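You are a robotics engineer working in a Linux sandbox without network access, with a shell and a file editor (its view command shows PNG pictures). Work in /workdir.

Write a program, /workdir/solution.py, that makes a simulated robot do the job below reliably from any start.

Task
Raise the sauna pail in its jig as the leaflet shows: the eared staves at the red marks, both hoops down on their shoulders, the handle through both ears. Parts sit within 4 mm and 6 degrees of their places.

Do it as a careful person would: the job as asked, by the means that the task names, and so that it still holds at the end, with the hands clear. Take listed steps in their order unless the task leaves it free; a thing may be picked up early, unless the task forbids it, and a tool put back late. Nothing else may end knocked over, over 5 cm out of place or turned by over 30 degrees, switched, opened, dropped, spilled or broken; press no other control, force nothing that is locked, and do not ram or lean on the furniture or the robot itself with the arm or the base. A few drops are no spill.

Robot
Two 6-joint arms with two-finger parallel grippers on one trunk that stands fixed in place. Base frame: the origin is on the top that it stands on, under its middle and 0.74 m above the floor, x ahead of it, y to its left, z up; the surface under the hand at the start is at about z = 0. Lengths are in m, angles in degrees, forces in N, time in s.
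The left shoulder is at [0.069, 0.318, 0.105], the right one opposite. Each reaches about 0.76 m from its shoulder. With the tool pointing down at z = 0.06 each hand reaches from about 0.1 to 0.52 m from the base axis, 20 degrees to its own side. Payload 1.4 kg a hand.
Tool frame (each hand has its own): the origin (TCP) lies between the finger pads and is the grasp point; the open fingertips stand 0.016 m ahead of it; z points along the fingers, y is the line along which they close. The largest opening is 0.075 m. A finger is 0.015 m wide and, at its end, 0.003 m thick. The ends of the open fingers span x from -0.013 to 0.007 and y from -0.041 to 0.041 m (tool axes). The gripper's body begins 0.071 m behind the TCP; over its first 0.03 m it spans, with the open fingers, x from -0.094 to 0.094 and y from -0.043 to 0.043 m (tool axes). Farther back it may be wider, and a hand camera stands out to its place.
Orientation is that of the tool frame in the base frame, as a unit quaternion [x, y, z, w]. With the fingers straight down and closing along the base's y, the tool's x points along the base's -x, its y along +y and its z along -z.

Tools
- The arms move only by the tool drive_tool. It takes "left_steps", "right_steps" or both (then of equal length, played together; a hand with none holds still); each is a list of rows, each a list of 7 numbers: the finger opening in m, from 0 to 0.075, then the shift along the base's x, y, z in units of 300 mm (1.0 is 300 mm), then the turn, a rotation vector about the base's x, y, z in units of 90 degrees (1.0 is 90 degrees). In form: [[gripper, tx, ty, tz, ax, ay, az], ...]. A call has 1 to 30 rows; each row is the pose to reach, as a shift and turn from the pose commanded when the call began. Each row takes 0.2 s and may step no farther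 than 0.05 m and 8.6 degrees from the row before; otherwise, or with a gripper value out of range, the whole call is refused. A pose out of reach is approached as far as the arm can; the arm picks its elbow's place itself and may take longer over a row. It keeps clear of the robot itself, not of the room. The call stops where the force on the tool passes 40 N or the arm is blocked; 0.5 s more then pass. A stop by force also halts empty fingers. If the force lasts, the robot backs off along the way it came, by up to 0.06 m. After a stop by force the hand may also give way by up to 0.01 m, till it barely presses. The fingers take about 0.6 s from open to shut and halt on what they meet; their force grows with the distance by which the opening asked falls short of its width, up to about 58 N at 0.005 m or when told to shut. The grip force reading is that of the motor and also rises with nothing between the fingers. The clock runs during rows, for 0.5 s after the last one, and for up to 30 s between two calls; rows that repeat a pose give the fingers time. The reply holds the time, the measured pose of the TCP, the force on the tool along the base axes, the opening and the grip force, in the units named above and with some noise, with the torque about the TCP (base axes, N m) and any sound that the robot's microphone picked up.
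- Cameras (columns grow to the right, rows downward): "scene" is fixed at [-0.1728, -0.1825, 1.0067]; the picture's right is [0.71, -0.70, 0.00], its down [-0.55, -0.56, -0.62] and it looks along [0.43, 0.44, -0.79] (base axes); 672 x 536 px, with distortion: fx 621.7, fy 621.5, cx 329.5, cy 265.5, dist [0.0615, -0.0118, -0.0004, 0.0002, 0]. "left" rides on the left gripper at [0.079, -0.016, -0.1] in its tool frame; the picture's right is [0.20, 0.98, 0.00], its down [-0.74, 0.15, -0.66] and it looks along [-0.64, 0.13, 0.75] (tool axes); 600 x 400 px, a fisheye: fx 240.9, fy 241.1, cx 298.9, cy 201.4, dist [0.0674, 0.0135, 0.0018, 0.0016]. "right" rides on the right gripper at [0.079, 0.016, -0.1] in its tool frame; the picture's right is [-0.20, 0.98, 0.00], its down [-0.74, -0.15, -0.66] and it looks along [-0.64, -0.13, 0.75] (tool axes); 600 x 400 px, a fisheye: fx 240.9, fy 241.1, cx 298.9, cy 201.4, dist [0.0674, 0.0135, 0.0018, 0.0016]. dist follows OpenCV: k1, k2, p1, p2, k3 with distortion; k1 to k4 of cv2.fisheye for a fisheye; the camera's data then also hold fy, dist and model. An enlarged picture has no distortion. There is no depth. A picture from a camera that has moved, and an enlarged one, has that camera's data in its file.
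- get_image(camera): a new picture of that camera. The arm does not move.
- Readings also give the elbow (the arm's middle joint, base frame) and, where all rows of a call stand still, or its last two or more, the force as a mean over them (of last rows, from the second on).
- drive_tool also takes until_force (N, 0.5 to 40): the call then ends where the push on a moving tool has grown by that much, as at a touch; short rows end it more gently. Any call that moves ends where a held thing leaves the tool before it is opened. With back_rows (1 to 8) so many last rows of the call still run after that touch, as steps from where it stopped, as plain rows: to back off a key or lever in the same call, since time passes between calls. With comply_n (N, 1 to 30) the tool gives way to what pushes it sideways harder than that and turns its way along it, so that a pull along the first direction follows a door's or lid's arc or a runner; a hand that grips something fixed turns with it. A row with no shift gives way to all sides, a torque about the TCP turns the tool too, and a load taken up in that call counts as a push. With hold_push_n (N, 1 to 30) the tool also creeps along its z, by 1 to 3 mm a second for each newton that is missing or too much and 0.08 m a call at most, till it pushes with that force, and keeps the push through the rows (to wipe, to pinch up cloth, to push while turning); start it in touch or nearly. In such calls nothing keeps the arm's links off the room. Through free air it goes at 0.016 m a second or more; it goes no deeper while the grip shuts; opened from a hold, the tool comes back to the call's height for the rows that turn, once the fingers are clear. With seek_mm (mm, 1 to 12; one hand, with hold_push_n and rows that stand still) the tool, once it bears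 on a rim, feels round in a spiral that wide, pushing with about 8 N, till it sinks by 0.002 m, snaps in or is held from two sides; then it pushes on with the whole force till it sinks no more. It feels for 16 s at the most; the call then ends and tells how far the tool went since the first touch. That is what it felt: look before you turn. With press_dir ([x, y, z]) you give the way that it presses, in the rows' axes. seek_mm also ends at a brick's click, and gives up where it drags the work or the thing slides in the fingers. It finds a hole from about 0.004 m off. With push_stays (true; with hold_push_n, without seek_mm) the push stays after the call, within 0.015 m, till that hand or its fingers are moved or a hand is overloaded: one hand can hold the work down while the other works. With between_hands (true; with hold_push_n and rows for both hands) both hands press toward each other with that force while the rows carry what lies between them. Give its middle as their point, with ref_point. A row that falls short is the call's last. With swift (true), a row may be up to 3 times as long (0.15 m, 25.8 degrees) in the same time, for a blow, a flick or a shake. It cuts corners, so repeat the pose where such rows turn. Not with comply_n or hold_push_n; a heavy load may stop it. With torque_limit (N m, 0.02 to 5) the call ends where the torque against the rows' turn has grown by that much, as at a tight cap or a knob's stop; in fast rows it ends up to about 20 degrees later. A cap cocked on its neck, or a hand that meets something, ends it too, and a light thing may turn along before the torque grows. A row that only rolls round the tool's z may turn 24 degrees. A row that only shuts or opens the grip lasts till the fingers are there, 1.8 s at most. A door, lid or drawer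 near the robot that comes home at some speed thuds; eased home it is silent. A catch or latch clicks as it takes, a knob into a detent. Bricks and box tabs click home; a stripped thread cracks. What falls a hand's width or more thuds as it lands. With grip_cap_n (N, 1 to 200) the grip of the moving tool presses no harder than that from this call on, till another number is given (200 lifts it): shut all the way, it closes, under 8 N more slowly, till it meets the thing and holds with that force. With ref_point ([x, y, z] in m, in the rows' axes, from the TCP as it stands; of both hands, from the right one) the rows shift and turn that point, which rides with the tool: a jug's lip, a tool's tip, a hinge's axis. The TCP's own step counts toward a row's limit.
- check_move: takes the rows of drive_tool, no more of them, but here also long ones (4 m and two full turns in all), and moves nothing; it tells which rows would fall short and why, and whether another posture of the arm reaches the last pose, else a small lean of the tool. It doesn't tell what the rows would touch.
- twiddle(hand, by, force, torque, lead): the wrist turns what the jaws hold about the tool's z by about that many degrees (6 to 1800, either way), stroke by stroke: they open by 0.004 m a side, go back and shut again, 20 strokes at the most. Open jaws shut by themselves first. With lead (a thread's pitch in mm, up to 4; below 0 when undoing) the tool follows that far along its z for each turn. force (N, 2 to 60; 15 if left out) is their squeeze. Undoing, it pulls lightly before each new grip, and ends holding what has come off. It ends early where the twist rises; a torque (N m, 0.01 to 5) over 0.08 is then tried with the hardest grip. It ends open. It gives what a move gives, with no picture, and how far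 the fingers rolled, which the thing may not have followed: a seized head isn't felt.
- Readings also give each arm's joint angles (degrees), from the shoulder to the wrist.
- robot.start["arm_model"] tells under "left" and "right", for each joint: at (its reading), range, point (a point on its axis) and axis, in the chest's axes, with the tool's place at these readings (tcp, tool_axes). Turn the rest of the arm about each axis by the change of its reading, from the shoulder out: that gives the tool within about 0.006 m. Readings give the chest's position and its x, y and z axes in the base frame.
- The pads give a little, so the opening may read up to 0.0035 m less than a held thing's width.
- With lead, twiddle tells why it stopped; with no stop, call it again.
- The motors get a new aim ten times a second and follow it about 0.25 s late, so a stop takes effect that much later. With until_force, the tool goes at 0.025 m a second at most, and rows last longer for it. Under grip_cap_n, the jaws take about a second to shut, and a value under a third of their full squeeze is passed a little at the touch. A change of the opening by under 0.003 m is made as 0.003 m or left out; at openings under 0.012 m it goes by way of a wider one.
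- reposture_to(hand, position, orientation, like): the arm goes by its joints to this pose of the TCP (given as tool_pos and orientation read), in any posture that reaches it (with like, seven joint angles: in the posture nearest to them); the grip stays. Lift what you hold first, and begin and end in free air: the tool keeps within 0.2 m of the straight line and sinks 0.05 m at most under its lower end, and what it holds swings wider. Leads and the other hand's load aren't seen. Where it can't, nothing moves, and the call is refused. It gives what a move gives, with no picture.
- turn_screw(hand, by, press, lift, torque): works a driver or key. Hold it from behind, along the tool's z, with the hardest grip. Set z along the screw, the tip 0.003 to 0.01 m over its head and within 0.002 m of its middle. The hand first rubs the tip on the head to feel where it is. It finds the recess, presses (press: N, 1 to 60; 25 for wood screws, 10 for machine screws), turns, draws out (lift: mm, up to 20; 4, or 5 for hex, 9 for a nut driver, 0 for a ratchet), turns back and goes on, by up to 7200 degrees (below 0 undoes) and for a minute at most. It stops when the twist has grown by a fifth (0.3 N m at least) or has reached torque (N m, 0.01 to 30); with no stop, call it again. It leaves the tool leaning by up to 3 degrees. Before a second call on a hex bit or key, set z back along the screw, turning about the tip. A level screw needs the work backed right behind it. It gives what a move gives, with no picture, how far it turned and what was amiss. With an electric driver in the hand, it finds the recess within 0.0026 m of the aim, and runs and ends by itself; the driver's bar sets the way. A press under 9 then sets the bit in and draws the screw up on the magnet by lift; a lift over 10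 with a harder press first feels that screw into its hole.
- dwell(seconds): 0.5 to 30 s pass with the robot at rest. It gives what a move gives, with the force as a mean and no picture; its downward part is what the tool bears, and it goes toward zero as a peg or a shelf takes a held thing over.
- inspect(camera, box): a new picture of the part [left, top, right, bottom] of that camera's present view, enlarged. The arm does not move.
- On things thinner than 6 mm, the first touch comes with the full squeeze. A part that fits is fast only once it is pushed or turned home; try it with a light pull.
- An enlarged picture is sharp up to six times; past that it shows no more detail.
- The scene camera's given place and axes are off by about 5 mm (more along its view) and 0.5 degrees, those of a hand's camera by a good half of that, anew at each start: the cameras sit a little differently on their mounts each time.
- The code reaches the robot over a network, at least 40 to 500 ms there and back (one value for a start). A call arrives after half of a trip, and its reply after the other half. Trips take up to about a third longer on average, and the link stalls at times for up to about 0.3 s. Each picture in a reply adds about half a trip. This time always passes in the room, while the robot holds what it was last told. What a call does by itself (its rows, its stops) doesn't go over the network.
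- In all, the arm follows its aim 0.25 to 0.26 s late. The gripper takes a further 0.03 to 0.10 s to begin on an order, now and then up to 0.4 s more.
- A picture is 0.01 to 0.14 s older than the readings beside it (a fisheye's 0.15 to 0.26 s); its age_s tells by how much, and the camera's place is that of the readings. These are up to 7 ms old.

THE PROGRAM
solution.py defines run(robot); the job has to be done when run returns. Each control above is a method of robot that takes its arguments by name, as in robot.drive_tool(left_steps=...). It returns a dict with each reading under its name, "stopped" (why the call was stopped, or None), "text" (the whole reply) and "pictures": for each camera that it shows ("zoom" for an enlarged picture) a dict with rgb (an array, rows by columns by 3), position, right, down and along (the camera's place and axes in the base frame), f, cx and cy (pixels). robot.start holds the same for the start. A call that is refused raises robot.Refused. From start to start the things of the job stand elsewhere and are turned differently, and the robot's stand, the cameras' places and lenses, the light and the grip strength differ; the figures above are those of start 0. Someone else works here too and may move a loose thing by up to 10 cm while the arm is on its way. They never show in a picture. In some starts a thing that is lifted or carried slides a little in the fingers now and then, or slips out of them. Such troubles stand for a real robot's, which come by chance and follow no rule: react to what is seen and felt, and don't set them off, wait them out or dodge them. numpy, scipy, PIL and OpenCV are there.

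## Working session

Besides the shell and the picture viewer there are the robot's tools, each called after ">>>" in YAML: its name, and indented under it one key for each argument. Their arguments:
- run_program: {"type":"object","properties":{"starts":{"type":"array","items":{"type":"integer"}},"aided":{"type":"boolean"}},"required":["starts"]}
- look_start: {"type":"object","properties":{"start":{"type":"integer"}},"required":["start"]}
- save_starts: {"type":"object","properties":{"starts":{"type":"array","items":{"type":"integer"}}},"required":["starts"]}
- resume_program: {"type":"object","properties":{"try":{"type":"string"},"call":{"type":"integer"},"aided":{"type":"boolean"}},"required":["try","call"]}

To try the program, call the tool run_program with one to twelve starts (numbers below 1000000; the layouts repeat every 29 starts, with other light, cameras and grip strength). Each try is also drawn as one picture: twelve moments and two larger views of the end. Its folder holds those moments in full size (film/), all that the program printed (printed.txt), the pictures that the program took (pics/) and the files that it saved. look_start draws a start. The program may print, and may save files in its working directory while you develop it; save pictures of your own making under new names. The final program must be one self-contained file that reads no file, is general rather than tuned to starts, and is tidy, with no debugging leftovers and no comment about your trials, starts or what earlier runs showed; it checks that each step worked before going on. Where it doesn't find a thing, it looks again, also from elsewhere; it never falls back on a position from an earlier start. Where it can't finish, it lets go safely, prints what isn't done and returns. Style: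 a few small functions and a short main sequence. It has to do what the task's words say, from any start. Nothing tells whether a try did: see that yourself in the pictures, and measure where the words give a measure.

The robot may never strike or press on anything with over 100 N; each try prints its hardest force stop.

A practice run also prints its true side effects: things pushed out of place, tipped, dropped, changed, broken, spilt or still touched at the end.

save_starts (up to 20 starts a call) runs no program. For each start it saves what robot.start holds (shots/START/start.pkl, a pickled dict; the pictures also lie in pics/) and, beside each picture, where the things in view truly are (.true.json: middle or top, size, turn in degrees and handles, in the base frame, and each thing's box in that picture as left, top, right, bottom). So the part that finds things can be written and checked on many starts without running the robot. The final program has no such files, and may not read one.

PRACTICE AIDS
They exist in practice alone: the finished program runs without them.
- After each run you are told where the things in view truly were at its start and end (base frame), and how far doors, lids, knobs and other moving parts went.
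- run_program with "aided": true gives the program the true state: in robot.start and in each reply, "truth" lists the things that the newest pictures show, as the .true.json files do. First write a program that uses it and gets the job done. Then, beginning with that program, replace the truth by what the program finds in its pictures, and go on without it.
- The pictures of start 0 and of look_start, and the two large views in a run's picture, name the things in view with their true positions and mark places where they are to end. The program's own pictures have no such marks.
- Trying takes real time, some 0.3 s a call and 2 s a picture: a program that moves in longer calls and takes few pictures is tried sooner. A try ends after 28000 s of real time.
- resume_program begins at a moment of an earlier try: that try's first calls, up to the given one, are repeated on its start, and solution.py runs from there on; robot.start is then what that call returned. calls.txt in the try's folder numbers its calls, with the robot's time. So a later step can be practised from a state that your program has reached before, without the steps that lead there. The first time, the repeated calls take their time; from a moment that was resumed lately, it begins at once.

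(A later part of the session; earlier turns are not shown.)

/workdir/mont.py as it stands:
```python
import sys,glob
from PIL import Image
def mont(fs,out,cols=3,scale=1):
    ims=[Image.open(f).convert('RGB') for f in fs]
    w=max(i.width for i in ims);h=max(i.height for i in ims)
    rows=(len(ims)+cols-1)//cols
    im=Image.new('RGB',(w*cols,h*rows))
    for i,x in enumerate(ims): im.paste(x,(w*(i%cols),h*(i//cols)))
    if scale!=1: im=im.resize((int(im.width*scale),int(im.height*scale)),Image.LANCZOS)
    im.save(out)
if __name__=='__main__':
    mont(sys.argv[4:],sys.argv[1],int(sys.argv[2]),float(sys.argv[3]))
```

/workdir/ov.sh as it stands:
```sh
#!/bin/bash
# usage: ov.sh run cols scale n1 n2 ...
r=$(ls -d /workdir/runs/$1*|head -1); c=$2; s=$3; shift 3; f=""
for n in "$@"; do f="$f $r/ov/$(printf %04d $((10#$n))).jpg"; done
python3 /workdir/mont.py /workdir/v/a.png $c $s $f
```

```bash
cd /workdir; for s in 5 2 6 8 9 10 12 14 22 28; do echo == $s; sed -n '/^== 4 /,/^== 5 /p' runs/030_start$s/log.txt | grep -v "jig" | head -26 | cut -c1-200; done
```

```text
== 5
== 4 the stave at 270 degrees: call 70, 433s
   route 42 rows 13.2s
   [74] eared stave 0.63 n149 [-0.19 -0.08 -0.12  0.01  0.09 -0.21]
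   settle 1.00 in 2
   [79] eared stave 0.62 n179 [-0.02 -0.08 -0.17  0.01 -0.08  0.04]
   near True [ 0.45 -0.51  0.6   0.03 -0.1   0.04] 6 6
   width 6.1000000000000005
   [83] eared stave 0.68 n137 [-0.05 -0.91 -0.08 -0.41  0.04 -0.31]
   [83] eared stave 0.67 n135 [-0.62 -0.66  1.06 -0.29  1.64 -0.53]
   route 49 rows 5.0s
   [86] eared stave 0.58 n136 [ 0.16 -0.86  0.07  0.12 -0.01 -0.84]
   [86] eared stave 0.67 n137 [ 2.42 -0.85  1.77 -0.12 -0.79 -0.9 ]
   settle 0.70 in 1
   [88] eared stave 0.62 n136 [-0.35 -0.93 -0.13  0.23 -0.01 -0.68]
   [88] eared stave 0.65 n133 [ 2.72 -0.61  3.45 -0.22 -0.01 -1.15]
   settle 0.33 in 10
   [99] eared stave 0.60 n136 [-0.53 -0.85 -0.17  0.14  0.   -0.75]
   [99] eared stave 0.67 n135 [ 2.43 -0.55  3.62 -0.28 -0.83 -1.03]
   near True [-0.9   0.14 -0.15 -0.09  0.12  0.09] 2.5 2.5
   [101] eared stave 0.58 n137 [ 0.41 -1.02  0.14 -0.12  0.01 -0.11]
   [101] eared stave 0.63 n129 [ 2.81 -0.51  2.11 -0.83  2.8  -1.27]
   near False [-2.45  9.5  16.13  3.05  0.34 -0.04] 3.5 3
   TROUBLE at call 101: the eared stave does not go down
   route 3 rows 0.0s
   [106] eared stave 0.53 n137 [ 0.27 -1.1   0.11 -0.15  0.01 -0.  ]
   [106] eared stave 0.67 n129 [ 2.94 -0.8   2.69 -0.32  3.03 -0.85]
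== 2
== 4 the stave at 270 degrees: call 84, 417s
   route 42 rows 4.8s
   [88] eared stave 0.75 n138 [-2.01 -0.08 -0.14  0.01  0.08 -0.62]
   settle 0.83 in 2
   [93] eared stave 0.68 n163 [ 1.7  -0.01 -0.06  0.   -0.01  0.44]
   near True [-0.12  0.58  0.35  0.55 -0.05  0.18] 6 6
   width 6.2
   [97] eared stave 0.81 n124 [ 0.06  0.07 -0.01  0.02  0.01 -0.09]
   [97] eared stave 0.80 n123 [ 0.33  0.15 -0.04 -0.15  0.83 -0.39]
   route 54 rows 2.5s
   [100] eared stave 0.65 n124 [-0.01  0.06 -0.03  0.15  0.02 -0.02]
   [100] eared stave 0.69 n121 [-0.92  0.36  0.52  0.14  1.8  -0.43]
   settle 0.38 in 6
   [107] eared stave 0.69 n124 [-0.06  0.04 -0.01  0.27  0.02  0.06]
   [107] eared stave 0.66 n121 [-1.23  0.21 -0.32  0.27  1.94 -0.32]
   settle 0.67 in 1
   [109] eared stave 0.71 n124 [ 0.02  0.32 -0.02 -0.26  0.03 -0.35]
   [109] eared stave 0.73 n122 [ 0.06  0.31  0.93  0.08  1.29 -0.34]
   near True [-0.42 -0.11 -0.72 -0.06  0.24  0.35] 2.5 2.5
   [111] eared stave 0.66 n124 [-0.02  0.05  0.01  0.31  0.01  0.04]
   [111] eared stave 0.73 n124 [-0.37  0.2   1.45  0.51  0.8   0.05]
   near True [-0.43 -0.21 -0.04  0.24 -0.26 -0.39] 3.5 3
   [114] eared stave 0.59 n128 [-0.05  0.12 -0.28 -0.33  0.47 -0.51]
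   near True [-0.49 -0.09 -0.32 -0.09  0.21 -0.9 ] 3 4
== 5 the stave at 126 degrees: call 114, 522s
== 6
== 4 the stave at 270 degrees: call 71, 412s
   route 42 rows 3.6s
   [75] eared stave 0.60 n137 [-1.15 -0.13 -0.19  0.02  0.02 -0.38]
   settle 1.20 in 4
   [82] eared stave 0.68 n160 [ 0.51  0.04  0.1  -0.01  0.16  0.34]
   near True [-1.86  1.07 -0.84  0.07 -0.24  0.43] 6 6
   width 6.1000000000000005
   [86] eared stave 0.72 n122 [-0.05 -0.83 -0.09 -0.03  0.04 -0.07]
   [86] eared stave 0.74 n120 [ 0.34 -0.87 -0.18 -0.05  1.1  -0.23]
   route 50 rows 2.1s
   [89] eared stave 0.60 n122 [-0.01 -0.79 -0.05 -0.29  0.04 -0.33]
   [89] eared stave 0.66 n119 [-0.06 -0.84  1.4   0.27  1.78 -0.17]
   settle 0.69 in 5
   [95] eared stave 0.69 n122 [-0.07 -0.99  0.04  0.26  0.01  0.03]
   [95] eared stave 0.60 n118 [-1.38 -0.73  1.61  0.65  1.82 -0.06]
   settle 0.69 in 5
   [101] eared stave 0.66 n122 [-0.01 -0.75  0.06 -0.29 -0.   -0.37]
   [101] eared stave 0.66 n118 [-1.27 -0.5   1.22 -0.06  1.51 -0.48]
   near True [-1.23  0.03  0.36  0.07  0.1   0.12] 2.5 2.5
   [103] eared stave 0.70 n122 [-0.01 -0.83  0.06 -0.14  0.01 -0.21]
   [103] eared stave 0.70 n116 [-1.83 -0.51  0.03 -0.09  2.97 -0.74]
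   near True [-0.28  0.06  0.07  0.05  0.14  0.03] 3.5 3
   [106] eared stave 0.59 n128 [-0.28  0.18 -0.29 -0.49  0.1   0.04]
   near True [-0.56  0.24 -0.23 -0.43  0.24  0.07] 3 4
== 5 the stave at 126 degrees: call 106, 534s
== 8
== 4 the stave at 270 degrees: call 85, 452s
   route 39 rows 3.3s
   [89] eared stave 0.66 n137 [-0.7  -0.09 -0.08  0.01  0.1  -0.33]
   settle 1.07 in 2
   [94] eared stave 0.71 n160 [ 0.33 -0.04  0.03  0.    0.01  0.31]
   near True [-0.74 -0.63  0.05  0.14 -0.01 -0.25] 6 6
   width 6.2
   [98] eared stave 0.73 n120 [ 0.25 -0.65 -0.    0.12  0.02 -0.04]
   [98] eared stave 0.76 n119 [ 0.54 -0.68 -0.26  0.12  0.52 -0.15]
   route 49 rows 2.8s
   [101] eared stave 0.69 n120 [-0.04 -0.45  0.01 -0.24  0.02 -0.4 ]
   [101] eared stave 0.59 n112 [-1.14 -0.35 -0.36 -0.01  2.73 -0.81]
   settle 0.54 in 4
   [106] eared stave 0.64 n121 [-0.   -0.8   0.01  0.57  0.01  0.13]
   [106] eared stave 0.60 n114 [-1.05 -0.42  1.    0.65  1.98 -0.27]
   settle 0.51 in 4
   [111] eared stave 0.61 n121 [-0.2  -0.3  -0.07 -0.33  0.02 -0.62]
   [111] eared stave 0.65 n113 [-0.91 -0.24  0.15 -0.02  1.71 -0.75]
   near True [0.05 0.13 0.03 0.15 0.03 0.28] 2.5 2.5
   [113] eared stave 0.59 n120 [-0.04 -0.63  0.    0.17  0.02 -0.19]
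   [113] eared stave 0.62 n115 [-0.15 -0.47  1.79  0.34  1.64 -0.32]
   near True [-0.58  0.6   0.34  0.05  0.15 -0.09] 3.5 3
   [116] eared stave 0.60 n124 [-0.41  0.44 -0.49 -0.13  0.1   0.14]
   near True [-0.99  1.04 -0.14 -0.08  0.25  0.05] 3 4
== 5 the stave at 126 degrees: call 116, 553s
== 9
== 4 the stave at 270 degrees: call 77, 438s
   route 41 rows 5.1s
   [81] eared stave 0.66 n151 [-0.29  0.   -0.03 -0.    0.11 -0.24]
   settle 0.83 in 3
   [87] eared stave 0.56 n180 [-0.   -0.02 -0.02 -0.   -0.06  0.03]
   near True [ 0.16  0.29  0.72  0.06 -0.3   0.02] 6 6
   width 6.2
   [91] eared stave 0.78 n141 [ 0.11 -0.35 -0.08  0.23  0.04  0.19]
   [91] eared stave 0.76 n140 [ 0.15 -0.34 -0.06  0.19  0.59  0.1 ]
   route 49 rows 3.4s
   [94] eared stave 0.56 n141 [-0.05 -0.3  -0.04  0.11  0.03  0.04]
   [94] eared stave 0.57 n133 [-0.6   0.14  1.97  0.1   1.8  -0.32]
   settle 0.64 in 4
   [99] eared stave 0.52 n140 [-0.32 -0.15 -0.14  0.09  0.01 -0.11]
   [99] eared stave 0.57 n137 [-1.03 -0.1  -1.53 -0.21  0.98 -0.55]
   settle 0.50 in 6
   [106] eared stave 0.56 n140 [-0.35 -0.19 -0.11  0.1   0.02 -0.09]
   [106] eared stave 0.55 n130 [-1.4   0.3   1.27  0.03  3.36 -0.8 ]
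   near True [-0.68 -0.26  0.5   0.18  0.01  0.17] 2.5 2.5
   [108] eared stave 0.52 n140 [-0.01 -0.16 -0.02  0.13  0.02 -0.13]
   [108] eared stave 0.54 n137 [-1.1  -0.12 -1.57 -0.03  1.06 -0.44]
   near True [ 0.3  -0.01 -0.17  0.12 -0.09 -0.36] 3.5 3
   [111] eared stave 0.52 n143 [-0.    0.25 -0.18 -0.19  0.07  0.42]
   near True [ 0.3   0.24 -0.34 -0.07 -0.03  0.06] 3 4
== 5 the stave at 126 degrees: call 111, 560s
== 10
== 4 the stave at 270 degrees: call 119, 508s
   route 41 rows 7.8s
   [123] eared stave 0.68 n141 [-0.2  -0.05 -0.07  0.01  0.06 -0.57]
   settle 0.63 in 2
   [128] eared stave 0.68 n168 [ 0.01 -0.05 -0.03  0.   -0.06  0.28]
   near True [-0.24  0.21  0.47  0.26 -0.19  0.34] 6 6
   width 6.2
   [132] eared stave 0.75 n129 [ 0.05 -0.53 -0.09 -0.09  0.05  0.04]
   [132] eared stave 0.77 n126 [ 0.37 -0.34  0.32 -0.28  1.42 -0.37]
   route 49 rows 1.8s
   [135] eared stave 0.62 n129 [ 0.   -0.64 -0.05  0.25  0.03  0.18]
   [135] eared stave 0.68 n126 [ 0.2  -0.44  0.5   0.11  1.21 -0.2 ]
   settle 0.61 in 3
   [139] eared stave 0.65 n129 [-0.01 -0.54 -0.03  0.12  0.03 -0.02]
   [139] eared stave 0.68 n128 [-0.18 -0.4   1.17  0.27  1.06 -0.09]
   settle 0.57 in 2
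   [142] eared stave 0.61 n128 [-0.07 -0.46  0.01  0.07  0.01 -0.07]
   [142] eared stave 0.64 n129 [-0.45 -0.25  1.44  0.2   0.71 -0.14]
   near True [ 0.78 -0.38 -0.39 -0.36 -0.1  -0.19] 2.5 2.5
   [144] eared stave 0.64 n129 [ 0.01 -0.48 -0.05  0.11  0.03 -0.06]
   [144] eared stave 0.69 n126 [ 0.28 -0.37  0.48  0.11  1.37 -0.34]
   near True [-0.98  0.14 -0.24 -0.08 -0.01  0.19] 3.5 3
   [147] eared stave 0.68 n131 [-0.1   0.38 -0.71 -0.3   0.25 -0.17]
   near True [-1.09  0.51 -0.95 -0.38  0.24  0.02] 3 4
== 5 the stave at 126 degrees: call 147, 618s
== 12
== 4 the stave at 270 degrees: call 74, 437s
   route 41 rows 7.5s
   [78] eared stave 0.64 n149 [-0.09 -0.03 -0.06  0.   -0.   -0.15]
   settle 0.93 in 1
   [82] eared stave 0.64 n174 [-0.17 -0.04 -0.04  0.    0.04  0.15]
   near True [ 0.33  0.27  0.57  0.13 -0.02  0.11] 6 6
   width 6.0
   [86] eared stave 0.75 n134 [ 0.26 -0.38 -0.05  0.03  0.06  0.01]
   [86] eared stave 0.80 n133 [ 0.61 -0.41 -0.02  0.07  1.09 -0.12]
   route 46 rows 7.6s
   [89] eared stave 0.60 n134 [ 0.17 -0.35  0.06  0.27  0.02  0.04]
   [89] eared stave 0.67 n132 [-0.81 -0.26 -0.96  0.16  1.49 -0.31]
   settle 0.50 in 5
   [95] eared stave 0.60 n131 [ 0.15 -0.38  0.08  0.56  0.02  0.26]
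   [95] eared stave 0.54 n129 [-0.93 -0.1   0.97  0.68  1.56  0.  ]
   settle 0.55 in 2
   [98] eared stave 0.67 n132 [-0.14 -0.16 -0.01  0.27  0.02 -0.05]
   [98] eared stave 0.67 n129 [-0.95  0.09  1.49  0.43  1.27 -0.18]
   near True [ 0.54 -0.45  0.05 -0.23  0.17  0.03] 2.5 2.5
   [100] eared stave 0.60 n131 [ 0.2  -0.42  0.08  0.51  0.01  0.25]
   [100] eared stave 0.65 n127 [-0.82  0.01 -1.27 -0.07  1.82 -0.7 ]
   near True [-0.2  -0.69  0.42 -0.15  0.23 -0.55] 3.5 3
   [103] eared stave 0.55 n137 [-0.43  0.43 -0.02 -0.26 -0.05  0.38]
   near True [-0.63 -0.26  0.4  -0.42  0.18 -0.17] 3 4
== 5 the stave at 126 degrees: call 103, 580s
== 14
== 4 the stave at 270 degrees: call 71, 389s
   route 41 rows 6.5s
   [75] eared stave 0.69 n140 [-0.16 -0.07 -0.13  0.01  0.05 -0.59]
   settle 1.02 in 4
   [82] eared stave 0.64 n170 [ 0.06 -0.03 -0.12  0.01 -0.06  0.18]
   near True [-0.7  -0.6  -0.77  0.03  0.21  0.17] 6 6
   width 6.2
   [86] eared stave 0.75 n129 [ 0.04 -1.12 -0.04 -0.35  0.04 -0.07]
   [86] eared stave 0.71 n124 [-1.31 -0.73  0.63 -0.36  2.78 -0.64]
   route 53 rows 5.8s
   [89] eared stave 0.61 n130 [-0.25 -1.05 -0.13 -0.33  0.05 -0.27]
   [89] eared stave 0.67 n126 [-1.52 -0.75  0.88 -0.15  2.07 -0.55]
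   settle 0.53 in 2
   [92] eared stave 0.75 n129 [ 0.09 -1.16  0.05 -0.08  0.02 -0.1 ]
   [92] eared stave 0.77 n123 [-1.48 -0.71  1.06 -0.05  1.98 -0.52]
   settle 0.68 in 3
   [96] eared stave 0.70 n129 [-0.11 -1.09 -0.02 -0.11  0.04 -0.18]
   [96] eared stave 0.69 n123 [-1.75 -0.66  1.2   0.02  2.28 -0.54]
   near True [-0.26 -0.43  0.13  0.01  0.11 -0.14] 2.5 2.5
   [98] eared stave 0.67 n129 [-0.   -1.08  0.03 -0.1   0.02 -0.17]
   [98] eared stave 0.68 n125 [-1.55 -0.77  0.39 -0.05  2.08 -0.57]
   near True [-0.08  0.3  -0.24  0.26  0.09  0.05] 3.5 3
   [101] eared stave 0.64 n131 [-0.54  0.41 -0.45 -0.55  0.12  0.25]
   near True [-0.63  0.71 -0.69 -0.28  0.21  0.3 ] 3 4
== 5 the stave at 126 degrees: call 101, 519s
== 22
== 4 the stave at 270 degrees: call 74, 413s
   route 40 rows 2.5s
   [78] eared stave 0.70 n151 [-0.06 -0.05 -0.05  0.01 -0.06 -0.49]
   settle 0.62 in 2
   [83] eared stave 0.62 n183 [-0.04 -0.09 -0.09  0.01 -0.07  0.12]
   near True [-0.58 -0.29 -0.18  0.01  0.01  0.15] 6 6
   width 6.3
   [87] eared stave 0.77 n142 [ 0.28 -0.97 -0.06 -0.3   0.08 -0.16]
   [87] eared stave 0.80 n140 [ 0.25 -0.87  0.59 -0.31  1.18 -0.32]
   route 49 rows 3.6s
   [90] eared stave 0.54 n142 [ 0.24 -0.8   0.07 -0.54  0.02 -0.56]
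   [90] eared stave 0.54 n140 [-0.61 -0.54 -0.01 -0.71  1.45 -0.93]
   settle 0.54 in 4
   [95] eared stave 0.58 n142 [ 0.26 -0.98  0.13 -0.09  0.01 -0.27]
   [95] eared stave 0.58 n134 [-1.07 -0.56  0.07 -0.19  4.07 -1.17]
   settle 0.50 in 2
   [98] eared stave 0.62 n142 [ 0.33 -0.73  0.12 -0.54  0.01 -0.65]
   [98] eared stave 0.66 n134 [-0.82 -0.52 -0.73 -0.51  3.86 -1.38]
   near True [-0.04  0.18  0.67 -0.12 -0.   -0.27] 2.5 2.5
   [100] eared stave 0.60 n142 [ 0.1  -0.73  0.07 -0.56  0.01 -0.66]
   [100] eared stave 0.59 n136 [-0.96 -0.36  0.16 -0.47  2.44 -1.19]
   near True [-0.99  0.09 -0.32 -0.02  0.03  0.13] 3.5 3
   [103] eared stave 0.55 n142 [ 0.17  0.03 -1.04  0.22  0.17  0.24]
   near True [-0.82  0.12 -1.37  0.19  0.19  0.36] 3 4
== 5 the stave at 126 degrees: call 103, 546s
== 28
== 4 the stave at 270 degrees: call 88, 490s
   route 40 rows 11.0s
   [92] eared stave 0.65 n142 [-0.38 -0.06 -0.12  0.01  0.13 -0.1 ]
   settle 1.14 in 4
   [99] eared stave 0.67 n171 [ 0.04  0.03  0.01 -0.01 -0.06  0.14]
   near True [-0.64  0.6  -1.25 -0.03 -0.24  0.22] 6 6
   width 6.2
   [103] eared stave 0.77 n133 [-0.09  0.12 -0.13  0.16  0.04  0.04]
   [103] eared stave 0.80 n130 [ 0.32  0.18  0.06  0.06  1.56 -0.28]
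   route 46 rows 4.7s
   [106] eared stave 0.67 n134 [-0.18  0.08 -0.02  0.03 -0.    0.27]
   [106] eared stave 0.67 n132 [-1.1   0.22 -0.62  0.04  0.97  0.  ]
   settle 0.40 in 6
   [113] eared stave 0.70 n133 [ 0.05 -0.04  0.01  0.18  0.02  0.37]
   [113] eared stave 0.69 n129 [-0.39  0.17  1.83  0.37  1.11  0.32]
   settle 0.60 in 3
   [117] eared stave 0.68 n133 [ 0.07 -0.02  0.01  0.11  0.01  0.34]
   [117] eared stave 0.71 n131 [-1.39  0.03 -0.9   0.17  1.16  0.21]
   near True [-0.23 -0.24 -0.09 -0.01 -0.1  -0.01] 2.5 2.5
   [119] eared stave 0.69 n134 [-0.14  0.06 -0.07  0.02  0.02  0.23]
   [119] eared stave 0.73 n128 [-1.29  0.27  0.25  0.18  1.15  0.1 ]
   near True [ 0.47  0.22 -0.12 -0.01 -0.06 -0.06] 3.5 3
   [122] eared stave 0.63 n138 [-1.    0.38 -0.19 -0.38  0.21  0.13]
   near True [-0.53  0.6  -0.31 -0.39  0.15  0.07] 3 4
== 5 the stave at 126 degrees: call 122, 624s
```

```bash
cd /workdir; ls runs/030_start3 runs/030_start3/film; sed -n 80,100p runs/030_start3/calls.txt | cut -c1-250
```

```text
runs/030_start3:
calls.txt
ck00.pkl
ck01.pkl
ck02.pkl
ck03.pkl
ck04.pkl
ck05.pkl
ckfail.pkl
film
film.png
log.txt
ov
pics
printed.txt
servo.pkl
solution.py

runs/030_start3/film:
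00_0s.png
01_16s.png
02_44s.png
03_77s.png
04_98s.png
05_122s.png
06_157s.png
07_185s.png
08_224s.png
09_266s.png
10_320s.png
11_373s.png
80 211.3 s drive_tool
81 211.7 s get_image
82 214.3 s drive_tool
83 224.3 s drive_tool
84 228.5 s drive_tool
85 228.9 s get_image
86 230.7 s drive_tool
87 232.6 s drive_tool
88 233.9 s drive_tool
89 235.3 s drive_tool
90 235.7 s get_image
91 238.2 s drive_tool
92 238.6 s get_image
93 241.2 s drive_tool
94 241.6 s get_image
95 251.3 s drive_tool
96 255.8 s drive_tool
97 256.2 s get_image
98 258.3 s drive_tool
99 259.7 s drive_tool
100 261.0 s drive_tool
```

```bash
cd /workdir; grep -h SLID runs/0[23]*/log.txt | sort | uniq | head -30; for s in 14 22; do echo == $s; tail -32 runs/030_start$s/log.txt | cut -c1-200; done
```

```text
   SLID at call 277 plain stave [ 0.39  0.46  0.92  1.02 -2.71  1.32]
   SLID at call 28 bottom [ 1.69 -1.76 -5.1   1.31 -2.85  2.86]
   SLID at call 28 bottom [ 6.86 -0.74 10.59 -1.42  0.62 -4.58]
   SLID at call 282 plain stave [-0.7   0.16  1.22 -0.35 -1.1   0.35]
   SLID at call 286 plain stave [-0.72  0.17 -0.9  -0.03  2.86 -1.54]
   SLID at call 37 bottom [-3.97 -2.02 -5.89 -5.32 -1.03  3.15]
   SLID at call 382 broad hoop [ 0.33 -1.25  4.11 -0.9  -6.48  0.8 ]
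   SLID at call 452 narrow hoop [-0.03  1.03  0.39  0.77  4.4  -1.97]
   SLID at call 480 narrow hoop [ 0.54  0.46 -2.24  2.48  7.35 -3.31]
   SLID at call 547 handle [-3.08  0.28  2.82 -0.01 -1.32  0.7 ]
   SLID at call 604 handle [-3.34  0.2   3.46 -0.04  1.74 -0.55]
   SLID at call 64 bottom [-1.09 -0.03 -3.12 -0.68 -0.63  1.35]
== 14
   [229] jig 0.93 n454 [ 0.23  0.33  0.06  0.08 -0.11  0.01]
   [229] plain stave 0.78 n144 [ 0.01 -0.05  0.02  0.01 -0.   -0.02]
   near True [ 0.19 -0.13  0.42  0.07 -0.03 -0.  ] 6 6
   width 7.0
   [231] jig 0.93 n451 [-0.51  0.02 -0.26 -0.07  0.15 -0.01]
   [233] jig 0.93 n448 [ 0.1   0.17  0.03  0.08 -0.04 -0.  ]
   [233] plain stave 0.85 n144 [0.03 0.21 0.06 0.45 0.05 0.57]
   [233] plain stave 0.88 n144 [-0.92  0.43  1.51  0.52  0.35  0.67]
   route 25 rows 1.4s
   [235] jig 0.89 n568 [ 0.56 -0.54 -0.37 -0.11 -0.01 -0.06]
   [235] plain stave 0.71 n144 [0.1  0.17 0.01 0.75 0.05 1.21]
   [235] plain stave 0.70 n144 [-0.07  0.17  0.23  0.74  0.14  1.28]
   settle 0.50 in 3
   [239] jig 0.92 n597 [ 0.08  0.2  -0.07  0.04  0.04  0.07]
   [239] plain stave 0.00 n93 [0. 0. 0. 0. 0. 0.]
   [239] plain stave 0.00 n93 [0. 0. 0. 0. 0. 0.]
   settle 0.52 in 1
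   [241] jig 0.92 n616 [-0.02  0.05  0.2   0.02  0.   -0.02]
   [241] plain stave 0.00 n56 [0. 0. 0. 0. 0. 0.]
   [241] plain stave 0.00 n56 [0. 0. 0. 0. 0. 0.]
   near True [ 0.34  0.44 -0.22 -0.05  0.07 -0.05] 2.5 2.5
   [243] jig 0.92 n574 [-0.09 -0.08  0.01 -0.03  0.04  0.02]
   [243] plain stave 0.00 n32 [0. 0. 0. 0. 0. 0.]
   [243] plain stave 0.00 n32 [0. 0. 0. 0. 0. 0.]
   near True [-0.33 -0.81 -0.09 -0.04  0.04 -0.23] 3.5 3
   [246] jig 0.91 n628 [ 0.07  0.05 -0.06  0.01  0.04 -0.02]
   [246] plain stave 0.00 n14 [0. 0. 0. 0. 0. 0.]
   TROUBLE at call 247: the plain stave is lost
   TROUBLE at call 248: the plain stave is lost
   TROUBLE at call 249: the plain stave is lost
NOT DONE the stave at 54 degrees
== end: call 250, 976s cpu 92 0:0 1:1 2:16 3:46 4:71 5:101 6:130 7:161 8:193 9:221
== 22
   [282] plain stave 0.62 n138 [ 0.01 -0.12  0.13 -0.5  -0.06  0.65]
   [282] plain stave 0.72 n141 [-0.7   0.16  1.22 -0.35 -1.1   0.35]
   SLID at call 282 plain stave [-0.7   0.16  1.22 -0.35 -1.1   0.35]
   near False [ 0.3   3.41 -1.03  1.24 -0.16 -0.65] 2.5 2.5
   TROUBLE at call 282: the plain stave is not over its place
   route 3 rows 0.0s
   [285] jig 0.72 n403 [ 0.15  0.13  0.1  -0.03 -0.02  0.06]
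   [285] plain stave 0.54 n172 [ 0.08 -0.15 -0.09 -0.1   0.09  0.63]
   [285] plain stave 0.66 n170 [ 0.82 -0.28 -1.03 -0.2   1.14  0.09]
   settle 0.51 in 2
   [288] jig 0.73 n395 [ 0.15 -0.06  0.2  -0.06 -0.09 -0.02]
   [288] plain stave 0.69 n153 [ 0.09 -0.02 -0.01 -0.    0.07 -0.15]
   [288] plain stave 0.74 n152 [ 0.2  -0.15 -0.35 -0.04  0.91  0.05]
   settle 0.56 in 14
   [303] jig 0.73 n396 [ 0.22 -0.06 -0.16  0.04 -0.07 -0.01]
   [303] plain stave 0.79 n137 [-0.05 -0.09  0.02 -0.07  0.    0.17]
   [303] plain stave 0.78 n137 [-0.31 -0.02  0.34 -0.04  0.03  0.17]
   near True [ 0.06  0.99  0.04  0.19 -0.08 -0.05] 2.5 2.5
   [305] jig 0.76 n373 [-0.33  0.56 -0.22  0.06  0.2   0.05]
   [305] plain stave 0.56 n133 [ 0.18  0.08  0.08 -0.14 -0.04  1.13]
   [305] plain stave 0.59 n133 [ 1.06  0.03 -0.54 -0.15 -0.87  1.16]
   near True [-0.03  1.28  1.18  0.48 -0.12 -0.06] 3.5 3
   [308] jig 0.79 n408 [ 0.02  0.08  0.02 -0.02 -0.04 -0.02]
   [308] plain stave 0.44 n152 [ 0.83  0.17 -0.   -0.72  3.39  5.68]
   near False [ 0.8   1.44  1.18 -0.24  3.24  5.63] 3 4
   TROUBLE at call 308: the plain stave is off its seat
   route 3 rows 0.3s
   [312] jig 0.80 n368 [ 0.18 -0.65  0.4  -0.12 -0.13 -0.05]
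   [312] plain stave 0.19 n168 [ 0.46 -0.02 -0.01  0.   -0.03  0.13]
   TROUBLE at call 313: the plain stave is lost
NOT DONE the stave at 306 degrees
== end: call 314, 1254s cpu 114 0:0 1:1 2:16 3:42 4:74 5:103 6:129 7:156 8:188 9:212 10:238 11:263
```

```bash
cd /workdir; sed -n '/^== 3 /,$p' runs/030_start9/log.txt | grep -E "^==|near|TROUBLE|width" | head -90 | cut -c1-150
```

```text
== 3 the stave at 90 degrees: call 48, 277s
   near True [-0.76  0.29  0.76  0.06  0.17 -0.13] 6 6
   width 6.2
   near True [-0.35  0.19 -0.48 -0.06  0.16  0.07] 2.5 2.5
   near True [ 0.23  1.55 -0.08  0.07  0.05  0.04] 3.5 3
   near True [ 0.39  1.55  0.05 -0.09 -0.07  0.44] 3 4
== 4 the stave at 270 degrees: call 77, 438s
   near True [ 0.16  0.29  0.72  0.06 -0.3   0.02] 6 6
   width 6.2
   near True [-0.68 -0.26  0.5   0.18  0.01  0.17] 2.5 2.5
   near True [ 0.3  -0.01 -0.17  0.12 -0.09 -0.36] 3.5 3
   near True [ 0.3   0.24 -0.34 -0.07 -0.03  0.06] 3 4
== 5 the stave at 126 degrees: call 111, 560s
   near True [ 0.6   0.08  0.86 -0.3   0.16  0.23] 6 6
   width 6.8
   near True [ 0.29  0.14 -0.16  0.26 -0.34 -0.03] 2.5 2.5
   near True [ 0.47  0.84  0.23 -0.02 -0.03  0.  ] 3.5 3
   near True [ 0.53  1.25 -0.09 -0.05 -0.34  0.9 ] 3 4
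== 6 the stave at 234 degrees: call 144, 659s
   near True [0.49 0.38 0.34 0.14 0.03 0.23] 6 6
   width 6.8
   near True [-0.74  0.25 -0.11  0.1   0.01  0.22] 2.5 2.5
   near True [ 0.04  0.21 -0.01  0.04 -0.07  0.09] 3.5 3
   near True [ 0.08 -0.72 -0.22 -0.45 -0.26  0.48] 3 4
== 7 the stave at 198 degrees: call 172, 755s
   near True [ 0.26 -1.14 -0.84  0.29  0.11 -0.22] 6 6
   width 7.1000000000000005
   near True [-0.54  0.04 -0.27 -0.18  0.23 -0.42] 2.5 2.5
   near True [-0.23 -0.37  0.23 -0.16  0.11 -0.22] 3.5 3
   near True [-0.29 -0.2  -0.33  0.33  0.05  0.39] 3 4
== 8 the stave at 162 degrees: call 201, 883s
   near True [-0.75 -0.73 -0.49  0.15 -0.08 -0.  ] 6 6
   width 6.8
   near True [-0.31 -0.22  0.02 -0.01  0.06 -0.02] 2.5 2.5
   near False [-0.93 -1.23  8.53 -0.58  1.05  0.06] 3.5 3
   TROUBLE at call 226: the plain stave does not go down
   near True [ 0.16 -0.36 -0.11 -0.06 -0.1   0.49] 2.5 2.5
   near True [ 0.05 -0.25  0.05 -0.04  0.02 -0.13] 3.5 3
   near True [ 0.25 -0.54  0.12 -0.22 -0.14  0.22] 3 4
== 9 the stave at 54 degrees: call 244, 1012s
   near True [-0.28  0.44  1.01 -0.26 -0.01 -0.06] 6 6
   width 7.1000000000000005
   near True [-1.08 -1.36 -0.53 -0.32  0.31 -0.23] 2.5 2.5
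   near False [ 0.04 -0.17  9.07 -0.76 -0.81  0.52] 3.5 3
   TROUBLE at call 285: the plain stave does not go down
   near True [ 0.73 -0.38  0.5   0.06 -0.3  -0.03] 2.5 2.5
   near False [-0.24 -0.24  9.5  -0.66 -0.78 -0.03] 3.5 3
   TROUBLE at call 309: the plain stave does not go down
   near True [-0.36  0.06  0.63 -0.02  0.09  0.19] 2.5 2.5
   near False [-0.11 -0.09  9.38 -0.67 -0.55  0.23] 3.5 3
   TROUBLE at call 325: the plain stave does not go down
   near True [-0.4   0.67 -0.31 -0.06  0.17 -0.03] 2.5 2.5
   near False [-0.13 -0.05  9.36 -0.73 -0.65  0.28] 3.5 3
   TROUBLE at call 338: the plain stave does not go down
   TROUBLE at call 351: the way is blocked
   TROUBLE at call 363: the way is blocked
   TROUBLE at call 375: the way is blocked
   TROUBLE at call 383: the way is blocked
== end: call 384, 1373s cpu 117 0:0 1:1 2:16 3:48 4:77 5:111 6:144 7:172 8:201 9:244
```

```bash
cd /workdir; cat runs/030_start9/printed.txt | tail -30 | cut -c1-400; ./ov.sh 030_start9 2 0.8 283 285 226 244
```

```text
   TROUBLE at call 226: the plain stave does not go down
Trouble: the plain stave does not go down
   TROUBLE at call 285: the plain stave does not go down
Trouble: the plain stave does not go down
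   TROUBLE at call 309: the plain stave does not go down
Trouble: the plain stave does not go down
   TROUBLE at call 325: the plain stave does not go down
Trouble: the plain stave does not go down
   TROUBLE at call 338: the plain stave does not go down
Trouble: the plain stave does not go down
NOT DONE the stave at 54 degrees
   TROUBLE at call 351: the way is blocked
Trouble: the way is blocked
   TROUBLE at call 363: the way is blocked
Trouble: the way is blocked
   TROUBLE at call 375: the way is blocked
Trouble: the way is blocked
   TROUBLE at call 383: the way is blocked
Trouble: the way is blocked
== end: call 384, 1373s cpu 117 0:0 1:1 2:16 3:48 4:77 5:111 6:144 7:172 8:201 9:244
```

View /workdir/v/a.png

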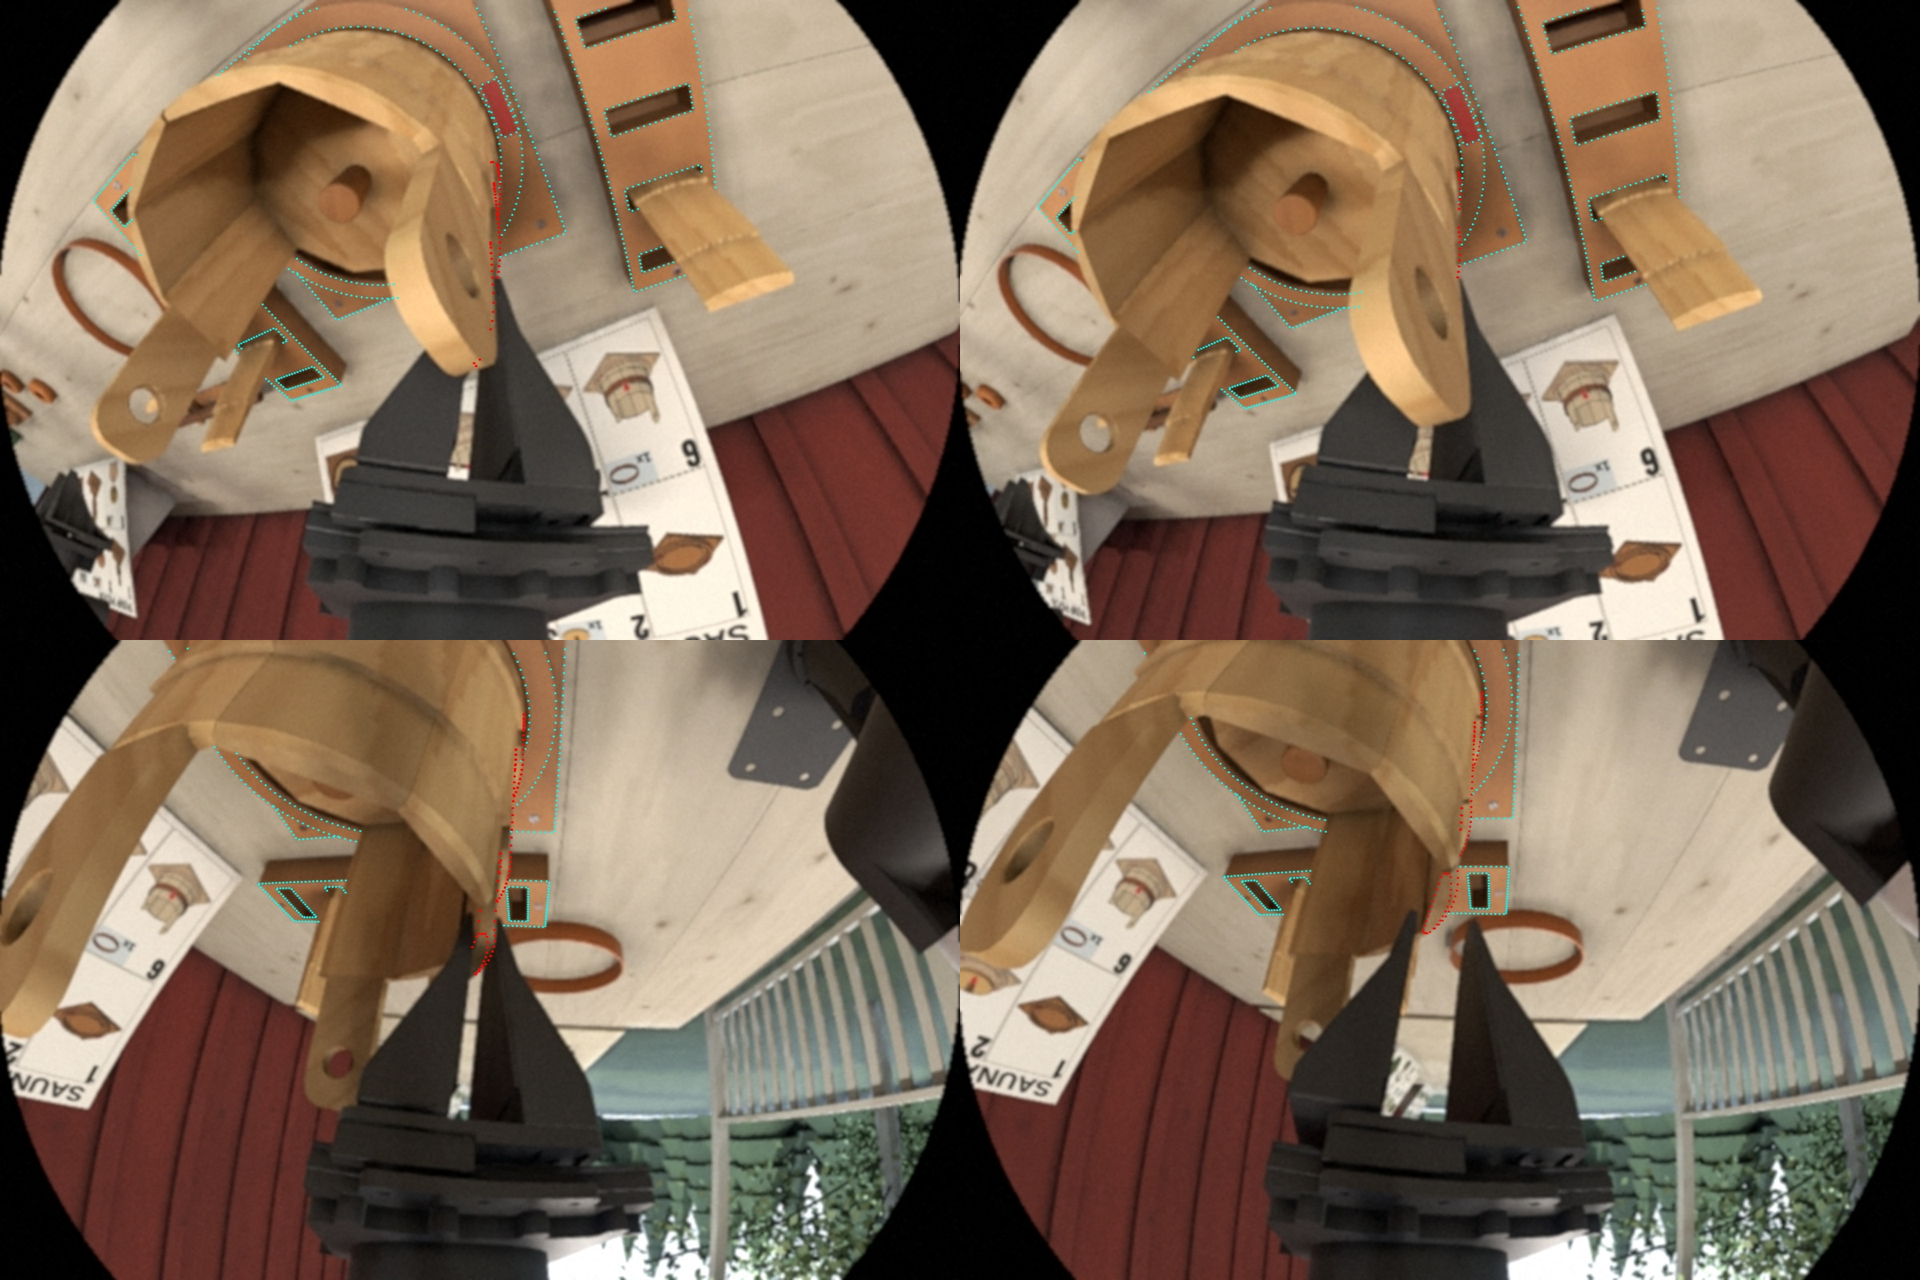

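```bash
cd /workdir; for s in 2 6 10 12; do echo "=== $s"; sed -n '/^== 15 /,/^== 17/p' runs/030_start$s/log.txt | grep -v jig | head -48 | cut -c1-150; done
```

```text
=== 2
== 15 the narrow hoop: call 420, 1401s
   route 62 rows 3.7s
   [425] narrow hoop 0.88 n312 [ 0.14  0.74  1.25 -0.1   0.11 -0.  ]
   settle 0.76 in 2
   [430] narrow hoop 0.92 n304 [-0.08  0.48  0.04  0.26 -0.1   0.  ]
   near True [ 0.28  0.12 -0.16  0.03 -0.34  0.02] 6 6
   width 1.6
   [434] narrow hoop 0.87 n305 [-0.07  0.06 -0.06 -0.22 -0.02 -0.21]
   [434] narrow hoop 0.87 n304 [-0.28  0.09  0.08 -0.1  -0.02 -0.05]
   route 47 rows 3.0s
   [437] narrow hoop 0.91 n306 [ 0.01 -0.08  0.07 -0.46  0.08 -0.13]
   [437] narrow hoop 0.92 n306 [-0.32 -0.03  0.33 -0.25  0.1   0.14]
   settle 0.34 in 1
   [444] narrow hoop 0.91 n306 [ 0.01 -0.06  0.06 -0.48  0.09 -0.12]
   [444] narrow hoop 0.91 n306 [-0.33 -0.01  0.3  -0.27  0.11  0.15]
   TROUBLE at call 450: the way is blocked
   route 1 rows 0.0s
   [460] narrow hoop 0.91 n306 [ 0.01 -0.03  0.05 -0.44  0.1  -0.1 ]
   [460] narrow hoop 0.91 n305 [-0.28  0.    0.29 -0.25  0.12  0.13]
   settle 0.32 in 1
   [466] narrow hoop 0.89 n306 [-0.   -0.05  0.04 -0.49  0.1  -0.07]
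   [466] narrow hoop 0.90 n305 [-0.32 -0.01  0.29 -0.29  0.12  0.17]
   TROUBLE at call 472: the way is blocked
   route 1 rows 0.0s
   [481] narrow hoop 0.89 n306 [ 0.02 -0.05  0.07 -0.45  0.11 -0.1 ]
   [481] narrow hoop 0.90 n305 [-0.29 -0.01  0.31 -0.25  0.14  0.14]
   settle 0.40 in 2
   [489] narrow hoop 0.90 n306 [ 0.02 -0.07  0.07 -0.52  0.13 -0.07]
   [489] narrow hoop 0.89 n306 [-0.32 -0.03  0.33 -0.3   0.16  0.19]
   TROUBLE at call 494: the way is blocked
   route 1 rows 0.0s
   [504] narrow hoop 0.90 n306 [ 0.02 -0.07  0.07 -0.53  0.17 -0.08]
   [504] narrow hoop 0.90 n305 [-0.32 -0.02  0.33 -0.3   0.21  0.2 ]
   settle 0.44 in 2
   [511] narrow hoop 0.91 n306 [ 0.02 -0.07  0.08 -0.55  0.18 -0.08]
   [511] narrow hoop 0.90 n305 [-0.32 -0.03  0.35 -0.32  0.23  0.21]
   TROUBLE at call 517: the way is blocked
NOT DONE the narrow hoop
   route 49 rows 3.9s
   settle 0.73 in 14
== end: call 552, 1757s cpu 150 0:0 1:1 2:16 3:50 4:84 5:114 6:147 7:175 8:204 9:241 10:267 11:293 12:316 13:344 14:415 15:420
=== 6
== 15 the narrow hoop: call 406, 1406s
   route 59 rows 1.6s
   [410] narrow hoop 0.12 n268 [-1.26 -0.85  0.48 -0.16 -0.   -0.  ]
   route 25 rows 0.1s
   [413] narrow hoop 0.16 n367 [-9.98  3.17 -0.76  0.03  0.14  0.  ]
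   [413] narrow hoop 0.33 n365 [-11.46  -2.77  -0.2    0.06  -0.32   0.  ]
   [413] narrow hoop 0.29 n364 [-5.69 -3.73 -0.17 -0.01 -0.13  0.  ]
   route 8 rows 0.0s
   [415] narrow hoop 0.26 n365 [ 0.7   3.18 -0.19  0.    0.09 -0.  ]
   [415] narrow hoop 0.27 n361 [ 1.46 -3.36  0.3  -0.05  0.01  0.  ]
   [415] narrow hoop 0.29 n365 [-10.67 -12.47  -1.51   0.18  -0.08   0.  ]
   route 14 rows 0.1s
   [417] narrow hoop 0.34 n273 [3.91 0.89 0.41 0.01 0.05 0.  ]
   [417] narrow hoop 0.00 n77 [0. 0. 0. 0. 0. 0.]
   [417] narrow hoop 0.00 n14 [0. 0. 0. 0. 0. 0.]
   route 43 rows 0.2s
   [420] narrow hoop 0.65 n374 [-3.84  0.38 -2.2   0.12 -0.12 -0.  ]
   [420] narrow hoop 0.28 n363 [-11.05   6.32  -0.67   0.11  -0.06   0.  ]
   [420] narrow hoop 0.20 n369 [ 6.65  3.16 -0.58 -0.01  0.04  0.  ]
   route 22 rows 0.1s
   [423] narrow hoop 0.85 n299 [-0.26 -0.34  1.78 -0.3  -0.15  0.  ]
   settle 0.51 in 6
   [432] narrow hoop 0.87 n299 [ 0.28  0.63  0.33  0.08 -0.04  0.  ]
   near True [-0.42 -0.31  0.5   0.27 -0.08 -0.19] 6 6
   width 1.4
   [436] narrow hoop 0.90 n301 [-0.15 -0.47 -0.06 -0.52  0.03 -0.88]
   [436] narrow hoop 0.89 n301 [-1.   -0.36  0.57 -0.03  0.04 -0.24]
   route 54 rows 2.9s
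   [439] narrow hoop 0.84 n302 [ 0.77 -0.61  1.07 -0.8   0.82 -0.85]
   [439] narrow hoop 0.90 n303 [-0.07 -0.48  1.94 -0.11  1.01 -0.13]
   settle 0.38 in 3
   [448] narrow hoop 0.84 n302 [ 0.79 -0.7   1.11 -0.78  0.82 -0.88]
   [448] narrow hoop 0.92 n303 [-0.08 -0.54  2.   -0.09  1.01 -0.15]
   TROUBLE at call 454: the way is blocked
   route 1 rows 0.0s
   [464] narrow hoop 0.84 n302 [ 0.78 -0.63  1.08 -0.78  0.83 -0.86]
   [464] narrow hoop 0.89 n303 [-0.09 -0.5   2.02 -0.1   1.   -0.17]
   settle 0.49 in 4
   [473] narrow hoop 0.82 n302 [ 0.79 -0.63  1.09 -0.78  0.84 -0.87]
   [473] narrow hoop 0.87 n303 [-0.06 -0.5   1.96 -0.09  1.04 -0.15]
   TROUBLE at call 479: the way is blocked
   route 1 rows 0.0s
   [488] narrow hoop 0.83 n302 [ 0.81 -0.66  1.12 -0.74  0.79 -0.84]
   [488] narrow hoop 0.89 n303 [-0.   -0.52  1.97 -0.07  1.   -0.14]
   settle 0.48 in 2
   [496] narrow hoop 0.82 n302 [ 0.81 -0.67  1.13 -0.77  0.78 -0.86]
   [496] narrow hoop 0.89 n303 [-0.04 -0.51  1.99 -0.09  0.97 -0.15]
   [507] narrow hoop 0.86 n272 [ 0.72 -0.58  1.01 -0.81  0.78 -0.79]
=== 10
== 15 the narrow hoop: call 437, 1475s
   route 35 rows 0.1s
   [441] narrow hoop 0.90 n350 [-0.65 -0.73  0.87 -0.1   0.09 -0.  ]
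   settle 1.19 in 1
   [445] narrow hoop 0.92 n323 [ 0.06 -0.39  0.12  0.11 -0.05  0.  ]
   near True [ 0.91  1.03  0.17 -0.04 -0.1   0.15] 6 6
   width 2.0
   [449] narrow hoop 0.87 n327 [ 0.04  1.09  0.03  0.66 -0.01 -1.29]
   [449] narrow hoop 0.87 n327 [ 0.2   1.05 -0.07  0.57 -0.01 -1.42]
   route 50 rows 2.0s
   [452] narrow hoop 0.23 n289 [ 0.9  -0.3   0.26  6.62  0.29  5.77]
   [452] narrow hoop 0.90 n333 [-0.03  1.03  0.39  0.77  4.4  -1.97]
   SLID at call 452 narrow hoop [-0.03  1.03  0.39  0.77  4.4  -1.97]
   settle 0.14 in 10
   [469] narrow hoop 0.91 n333 [ 0.    0.02 -0.01  0.09 -0.01  0.01]
   [469] narrow hoop 0.91 n334 [ 0.06  0.02 -0.07  0.05 -0.   -0.04]
   [480] narrow hoop 0.16 n281 [0.35 0.21 0.19 0.16 0.01 2.98]
   [480] narrow hoop 0.84 n312 [ 0.54  0.46 -2.24  2.48  7.35 -3.31]
   SLID at call 480 narrow hoop [ 0.54  0.46 -2.24  2.48  7.35 -3.31]
   TROUBLE at call 485: the way is blocked
   route 9 rows 0.0s
   [501] narrow hoop 0.35 n329 [-0.3   0.54 -0.33  1.71  0.19  1.7 ]
   [501] narrow hoop 0.50 n293 [-4.9   0.16  1.87 -1.3   2.03  0.05]
   settle 1.33 in 14
   [519] narrow hoop 0.29 n331 [-0.02  0.41 -0.08  1.48  0.29  2.82]
   [519] narrow hoop 0.47 n260 [-1.84  0.54 -4.46 -0.62  3.1   2.3 ]
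   [529] narrow hoop 0.23 n294 [ 0.02  0.41 -0.07  0.62  0.13  2.6 ]
   [529] narrow hoop 0.36 n234 [-1.19 -0.13 -3.96 -0.23  3.4   2.02]
   settle 0.42 in 3
   [546] narrow hoop 0.28 n289 [ 0.07  0.35 -0.05  1.43  0.17  2.3 ]
   [546] narrow hoop 0.43 n232 [-1.02  0.58 -4.05 -0.05  3.38  1.26]
== 16 its seat: call 553, 1836s
   route 26 rows 1.3s
   [555] narrow hoop 0.68 n176 [ 0.83  0.47 -0.29 -0.22  0.03 -0.  ]
   [555] narrow hoop 0.69 n178 [ 0.59  0.24 -7.1   0.36 -0.24  0.  ]
   [555] narrow hoop 0.41 n167 [ 2.57 -0.03 -2.83 -1.91  1.82  0.  ]
   [555] narrow hoop 0.35 n174 [  2.23  -0.33 -10.05  -1.76   1.43   0.  ]
   [555] narrow hoop 0.21 n281 [ 1.13 -0.61 -3.88  2.73  2.33 -0.  ]
   [555] narrow hoop 0.19 n280 [  0.09   0.11 -11.38   0.55  -0.94   0.  ]
   [555] narrow hoop 0.13 n277 [ 1.27 -1.36 -2.12  5.07  1.35  0.  ]
   near True [ 0.59  0.24  0.9   0.36 -0.24  0.  ] 4 3
== 17 the handle: call 555, 1848s
=== 12
== 15 the narrow hoop: call 416, 1707s
   route 37 rows 0.2s
   [420] narrow hoop 0.85 n322 [ 1.81  0.3  -0.37  0.03  0.05  0.  ]
   settle 0.63 in 1
   [424] narrow hoop 0.84 n334 [ 0.27 -1.12 -0.07 -0.19 -0.03  0.  ]
   near True [ 1.51 -0.04 -0.2   0.15  0.29 -0.34] 6 6
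   width 1.4
   [428] narrow hoop 0.77 n328 [ 0.04 -0.34  0.03  0.41 -0.01  0.1 ]
   [428] narrow hoop 0.77 n328 [ 0.21 -0.36 -0.1   0.32 -0.01 -0.03]
   route 47 rows 2.4s
   [431] narrow hoop 0.89 n329 [ 0.11 -0.38  0.12  0.43 -0.06  0.09]
   [431] narrow hoop 0.89 n328 [ 0.25 -0.41  0.01  0.34 -0.07 -0.03]
   settle 0.37 in 0
   [439] narrow hoop 0.88 n328 [ 0.08 -0.37  0.08  0.44 -0.1   0.15]
   [439] narrow hoop 0.90 n327 [ 0.27 -0.42 -0.03  0.33 -0.12 -0.01]
   TROUBLE at call 446: the way is blocked
   route 1 rows 0.0s
   [457] narrow hoop 0.86 n329 [ 0.13 -0.36  0.17  0.22 -0.66  0.37]
   [457] narrow hoop 0.90 n331 [ 0.15 -0.51  0.37  0.1  -0.84  0.19]
   settle 0.50 in 2
   [463] narrow hoop 0.87 n329 [ 0.14 -0.36  0.19  0.16 -0.66  0.39]
   [463] narrow hoop 0.91 n331 [ 0.12 -0.5   0.4   0.04 -0.86  0.24]
   [474] narrow hoop 0.84 n291 [ 0.05 -0.23  0.05  0.14 -0.68  0.53]
   [474] narrow hoop 0.90 n291 [ 0.08 -0.38  0.21 -0.05 -0.91  0.3 ]
   settle 0.31 in 1
   [489] narrow hoop 0.86 n280 [-0.   -0.26 -0.02  0.17 -0.71  0.67]
   [489] narrow hoop 0.93 n285 [ 0.02 -0.43  0.24 -0.09 -0.99  0.35]
== 16 its seat: call 496, 1993s
   route 23 rows 0.7s
   [498] narrow hoop 0.58 n180 [-0.15  0.29 -0.25 -0.42  0.46 -0.  ]
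   [498] narrow hoop 0.60 n182 [-0.28  0.08 -7.19  0.07  0.12 -0.  ]
   [498] narrow hoop 0.34 n200 [ 1.33 -0.11 -1.68 -1.63  2.    0.  ]
   [498] narrow hoop 0.40 n209 [ 0.39 -0.55 -8.48 -1.29  1.3   0.  ]
   [498] narrow hoop 0.29 n283 [ 0.2   0.45 -6.52  3.15 -2.19 -0.  ]
   [498] narrow hoop 0.22 n289 [ 0.83 -1.09 -8.01 -2.5  -0.57  0.  ]
   [498] narrow hoop 0.18 n320 [-0.15 -0.61  0.66  3.12 -2.87  0.  ]
   near True [-0.28  0.08  0.81  0.07  0.12 -0.  ] 4 3
== 17 the handle: call 498, 2005s
```

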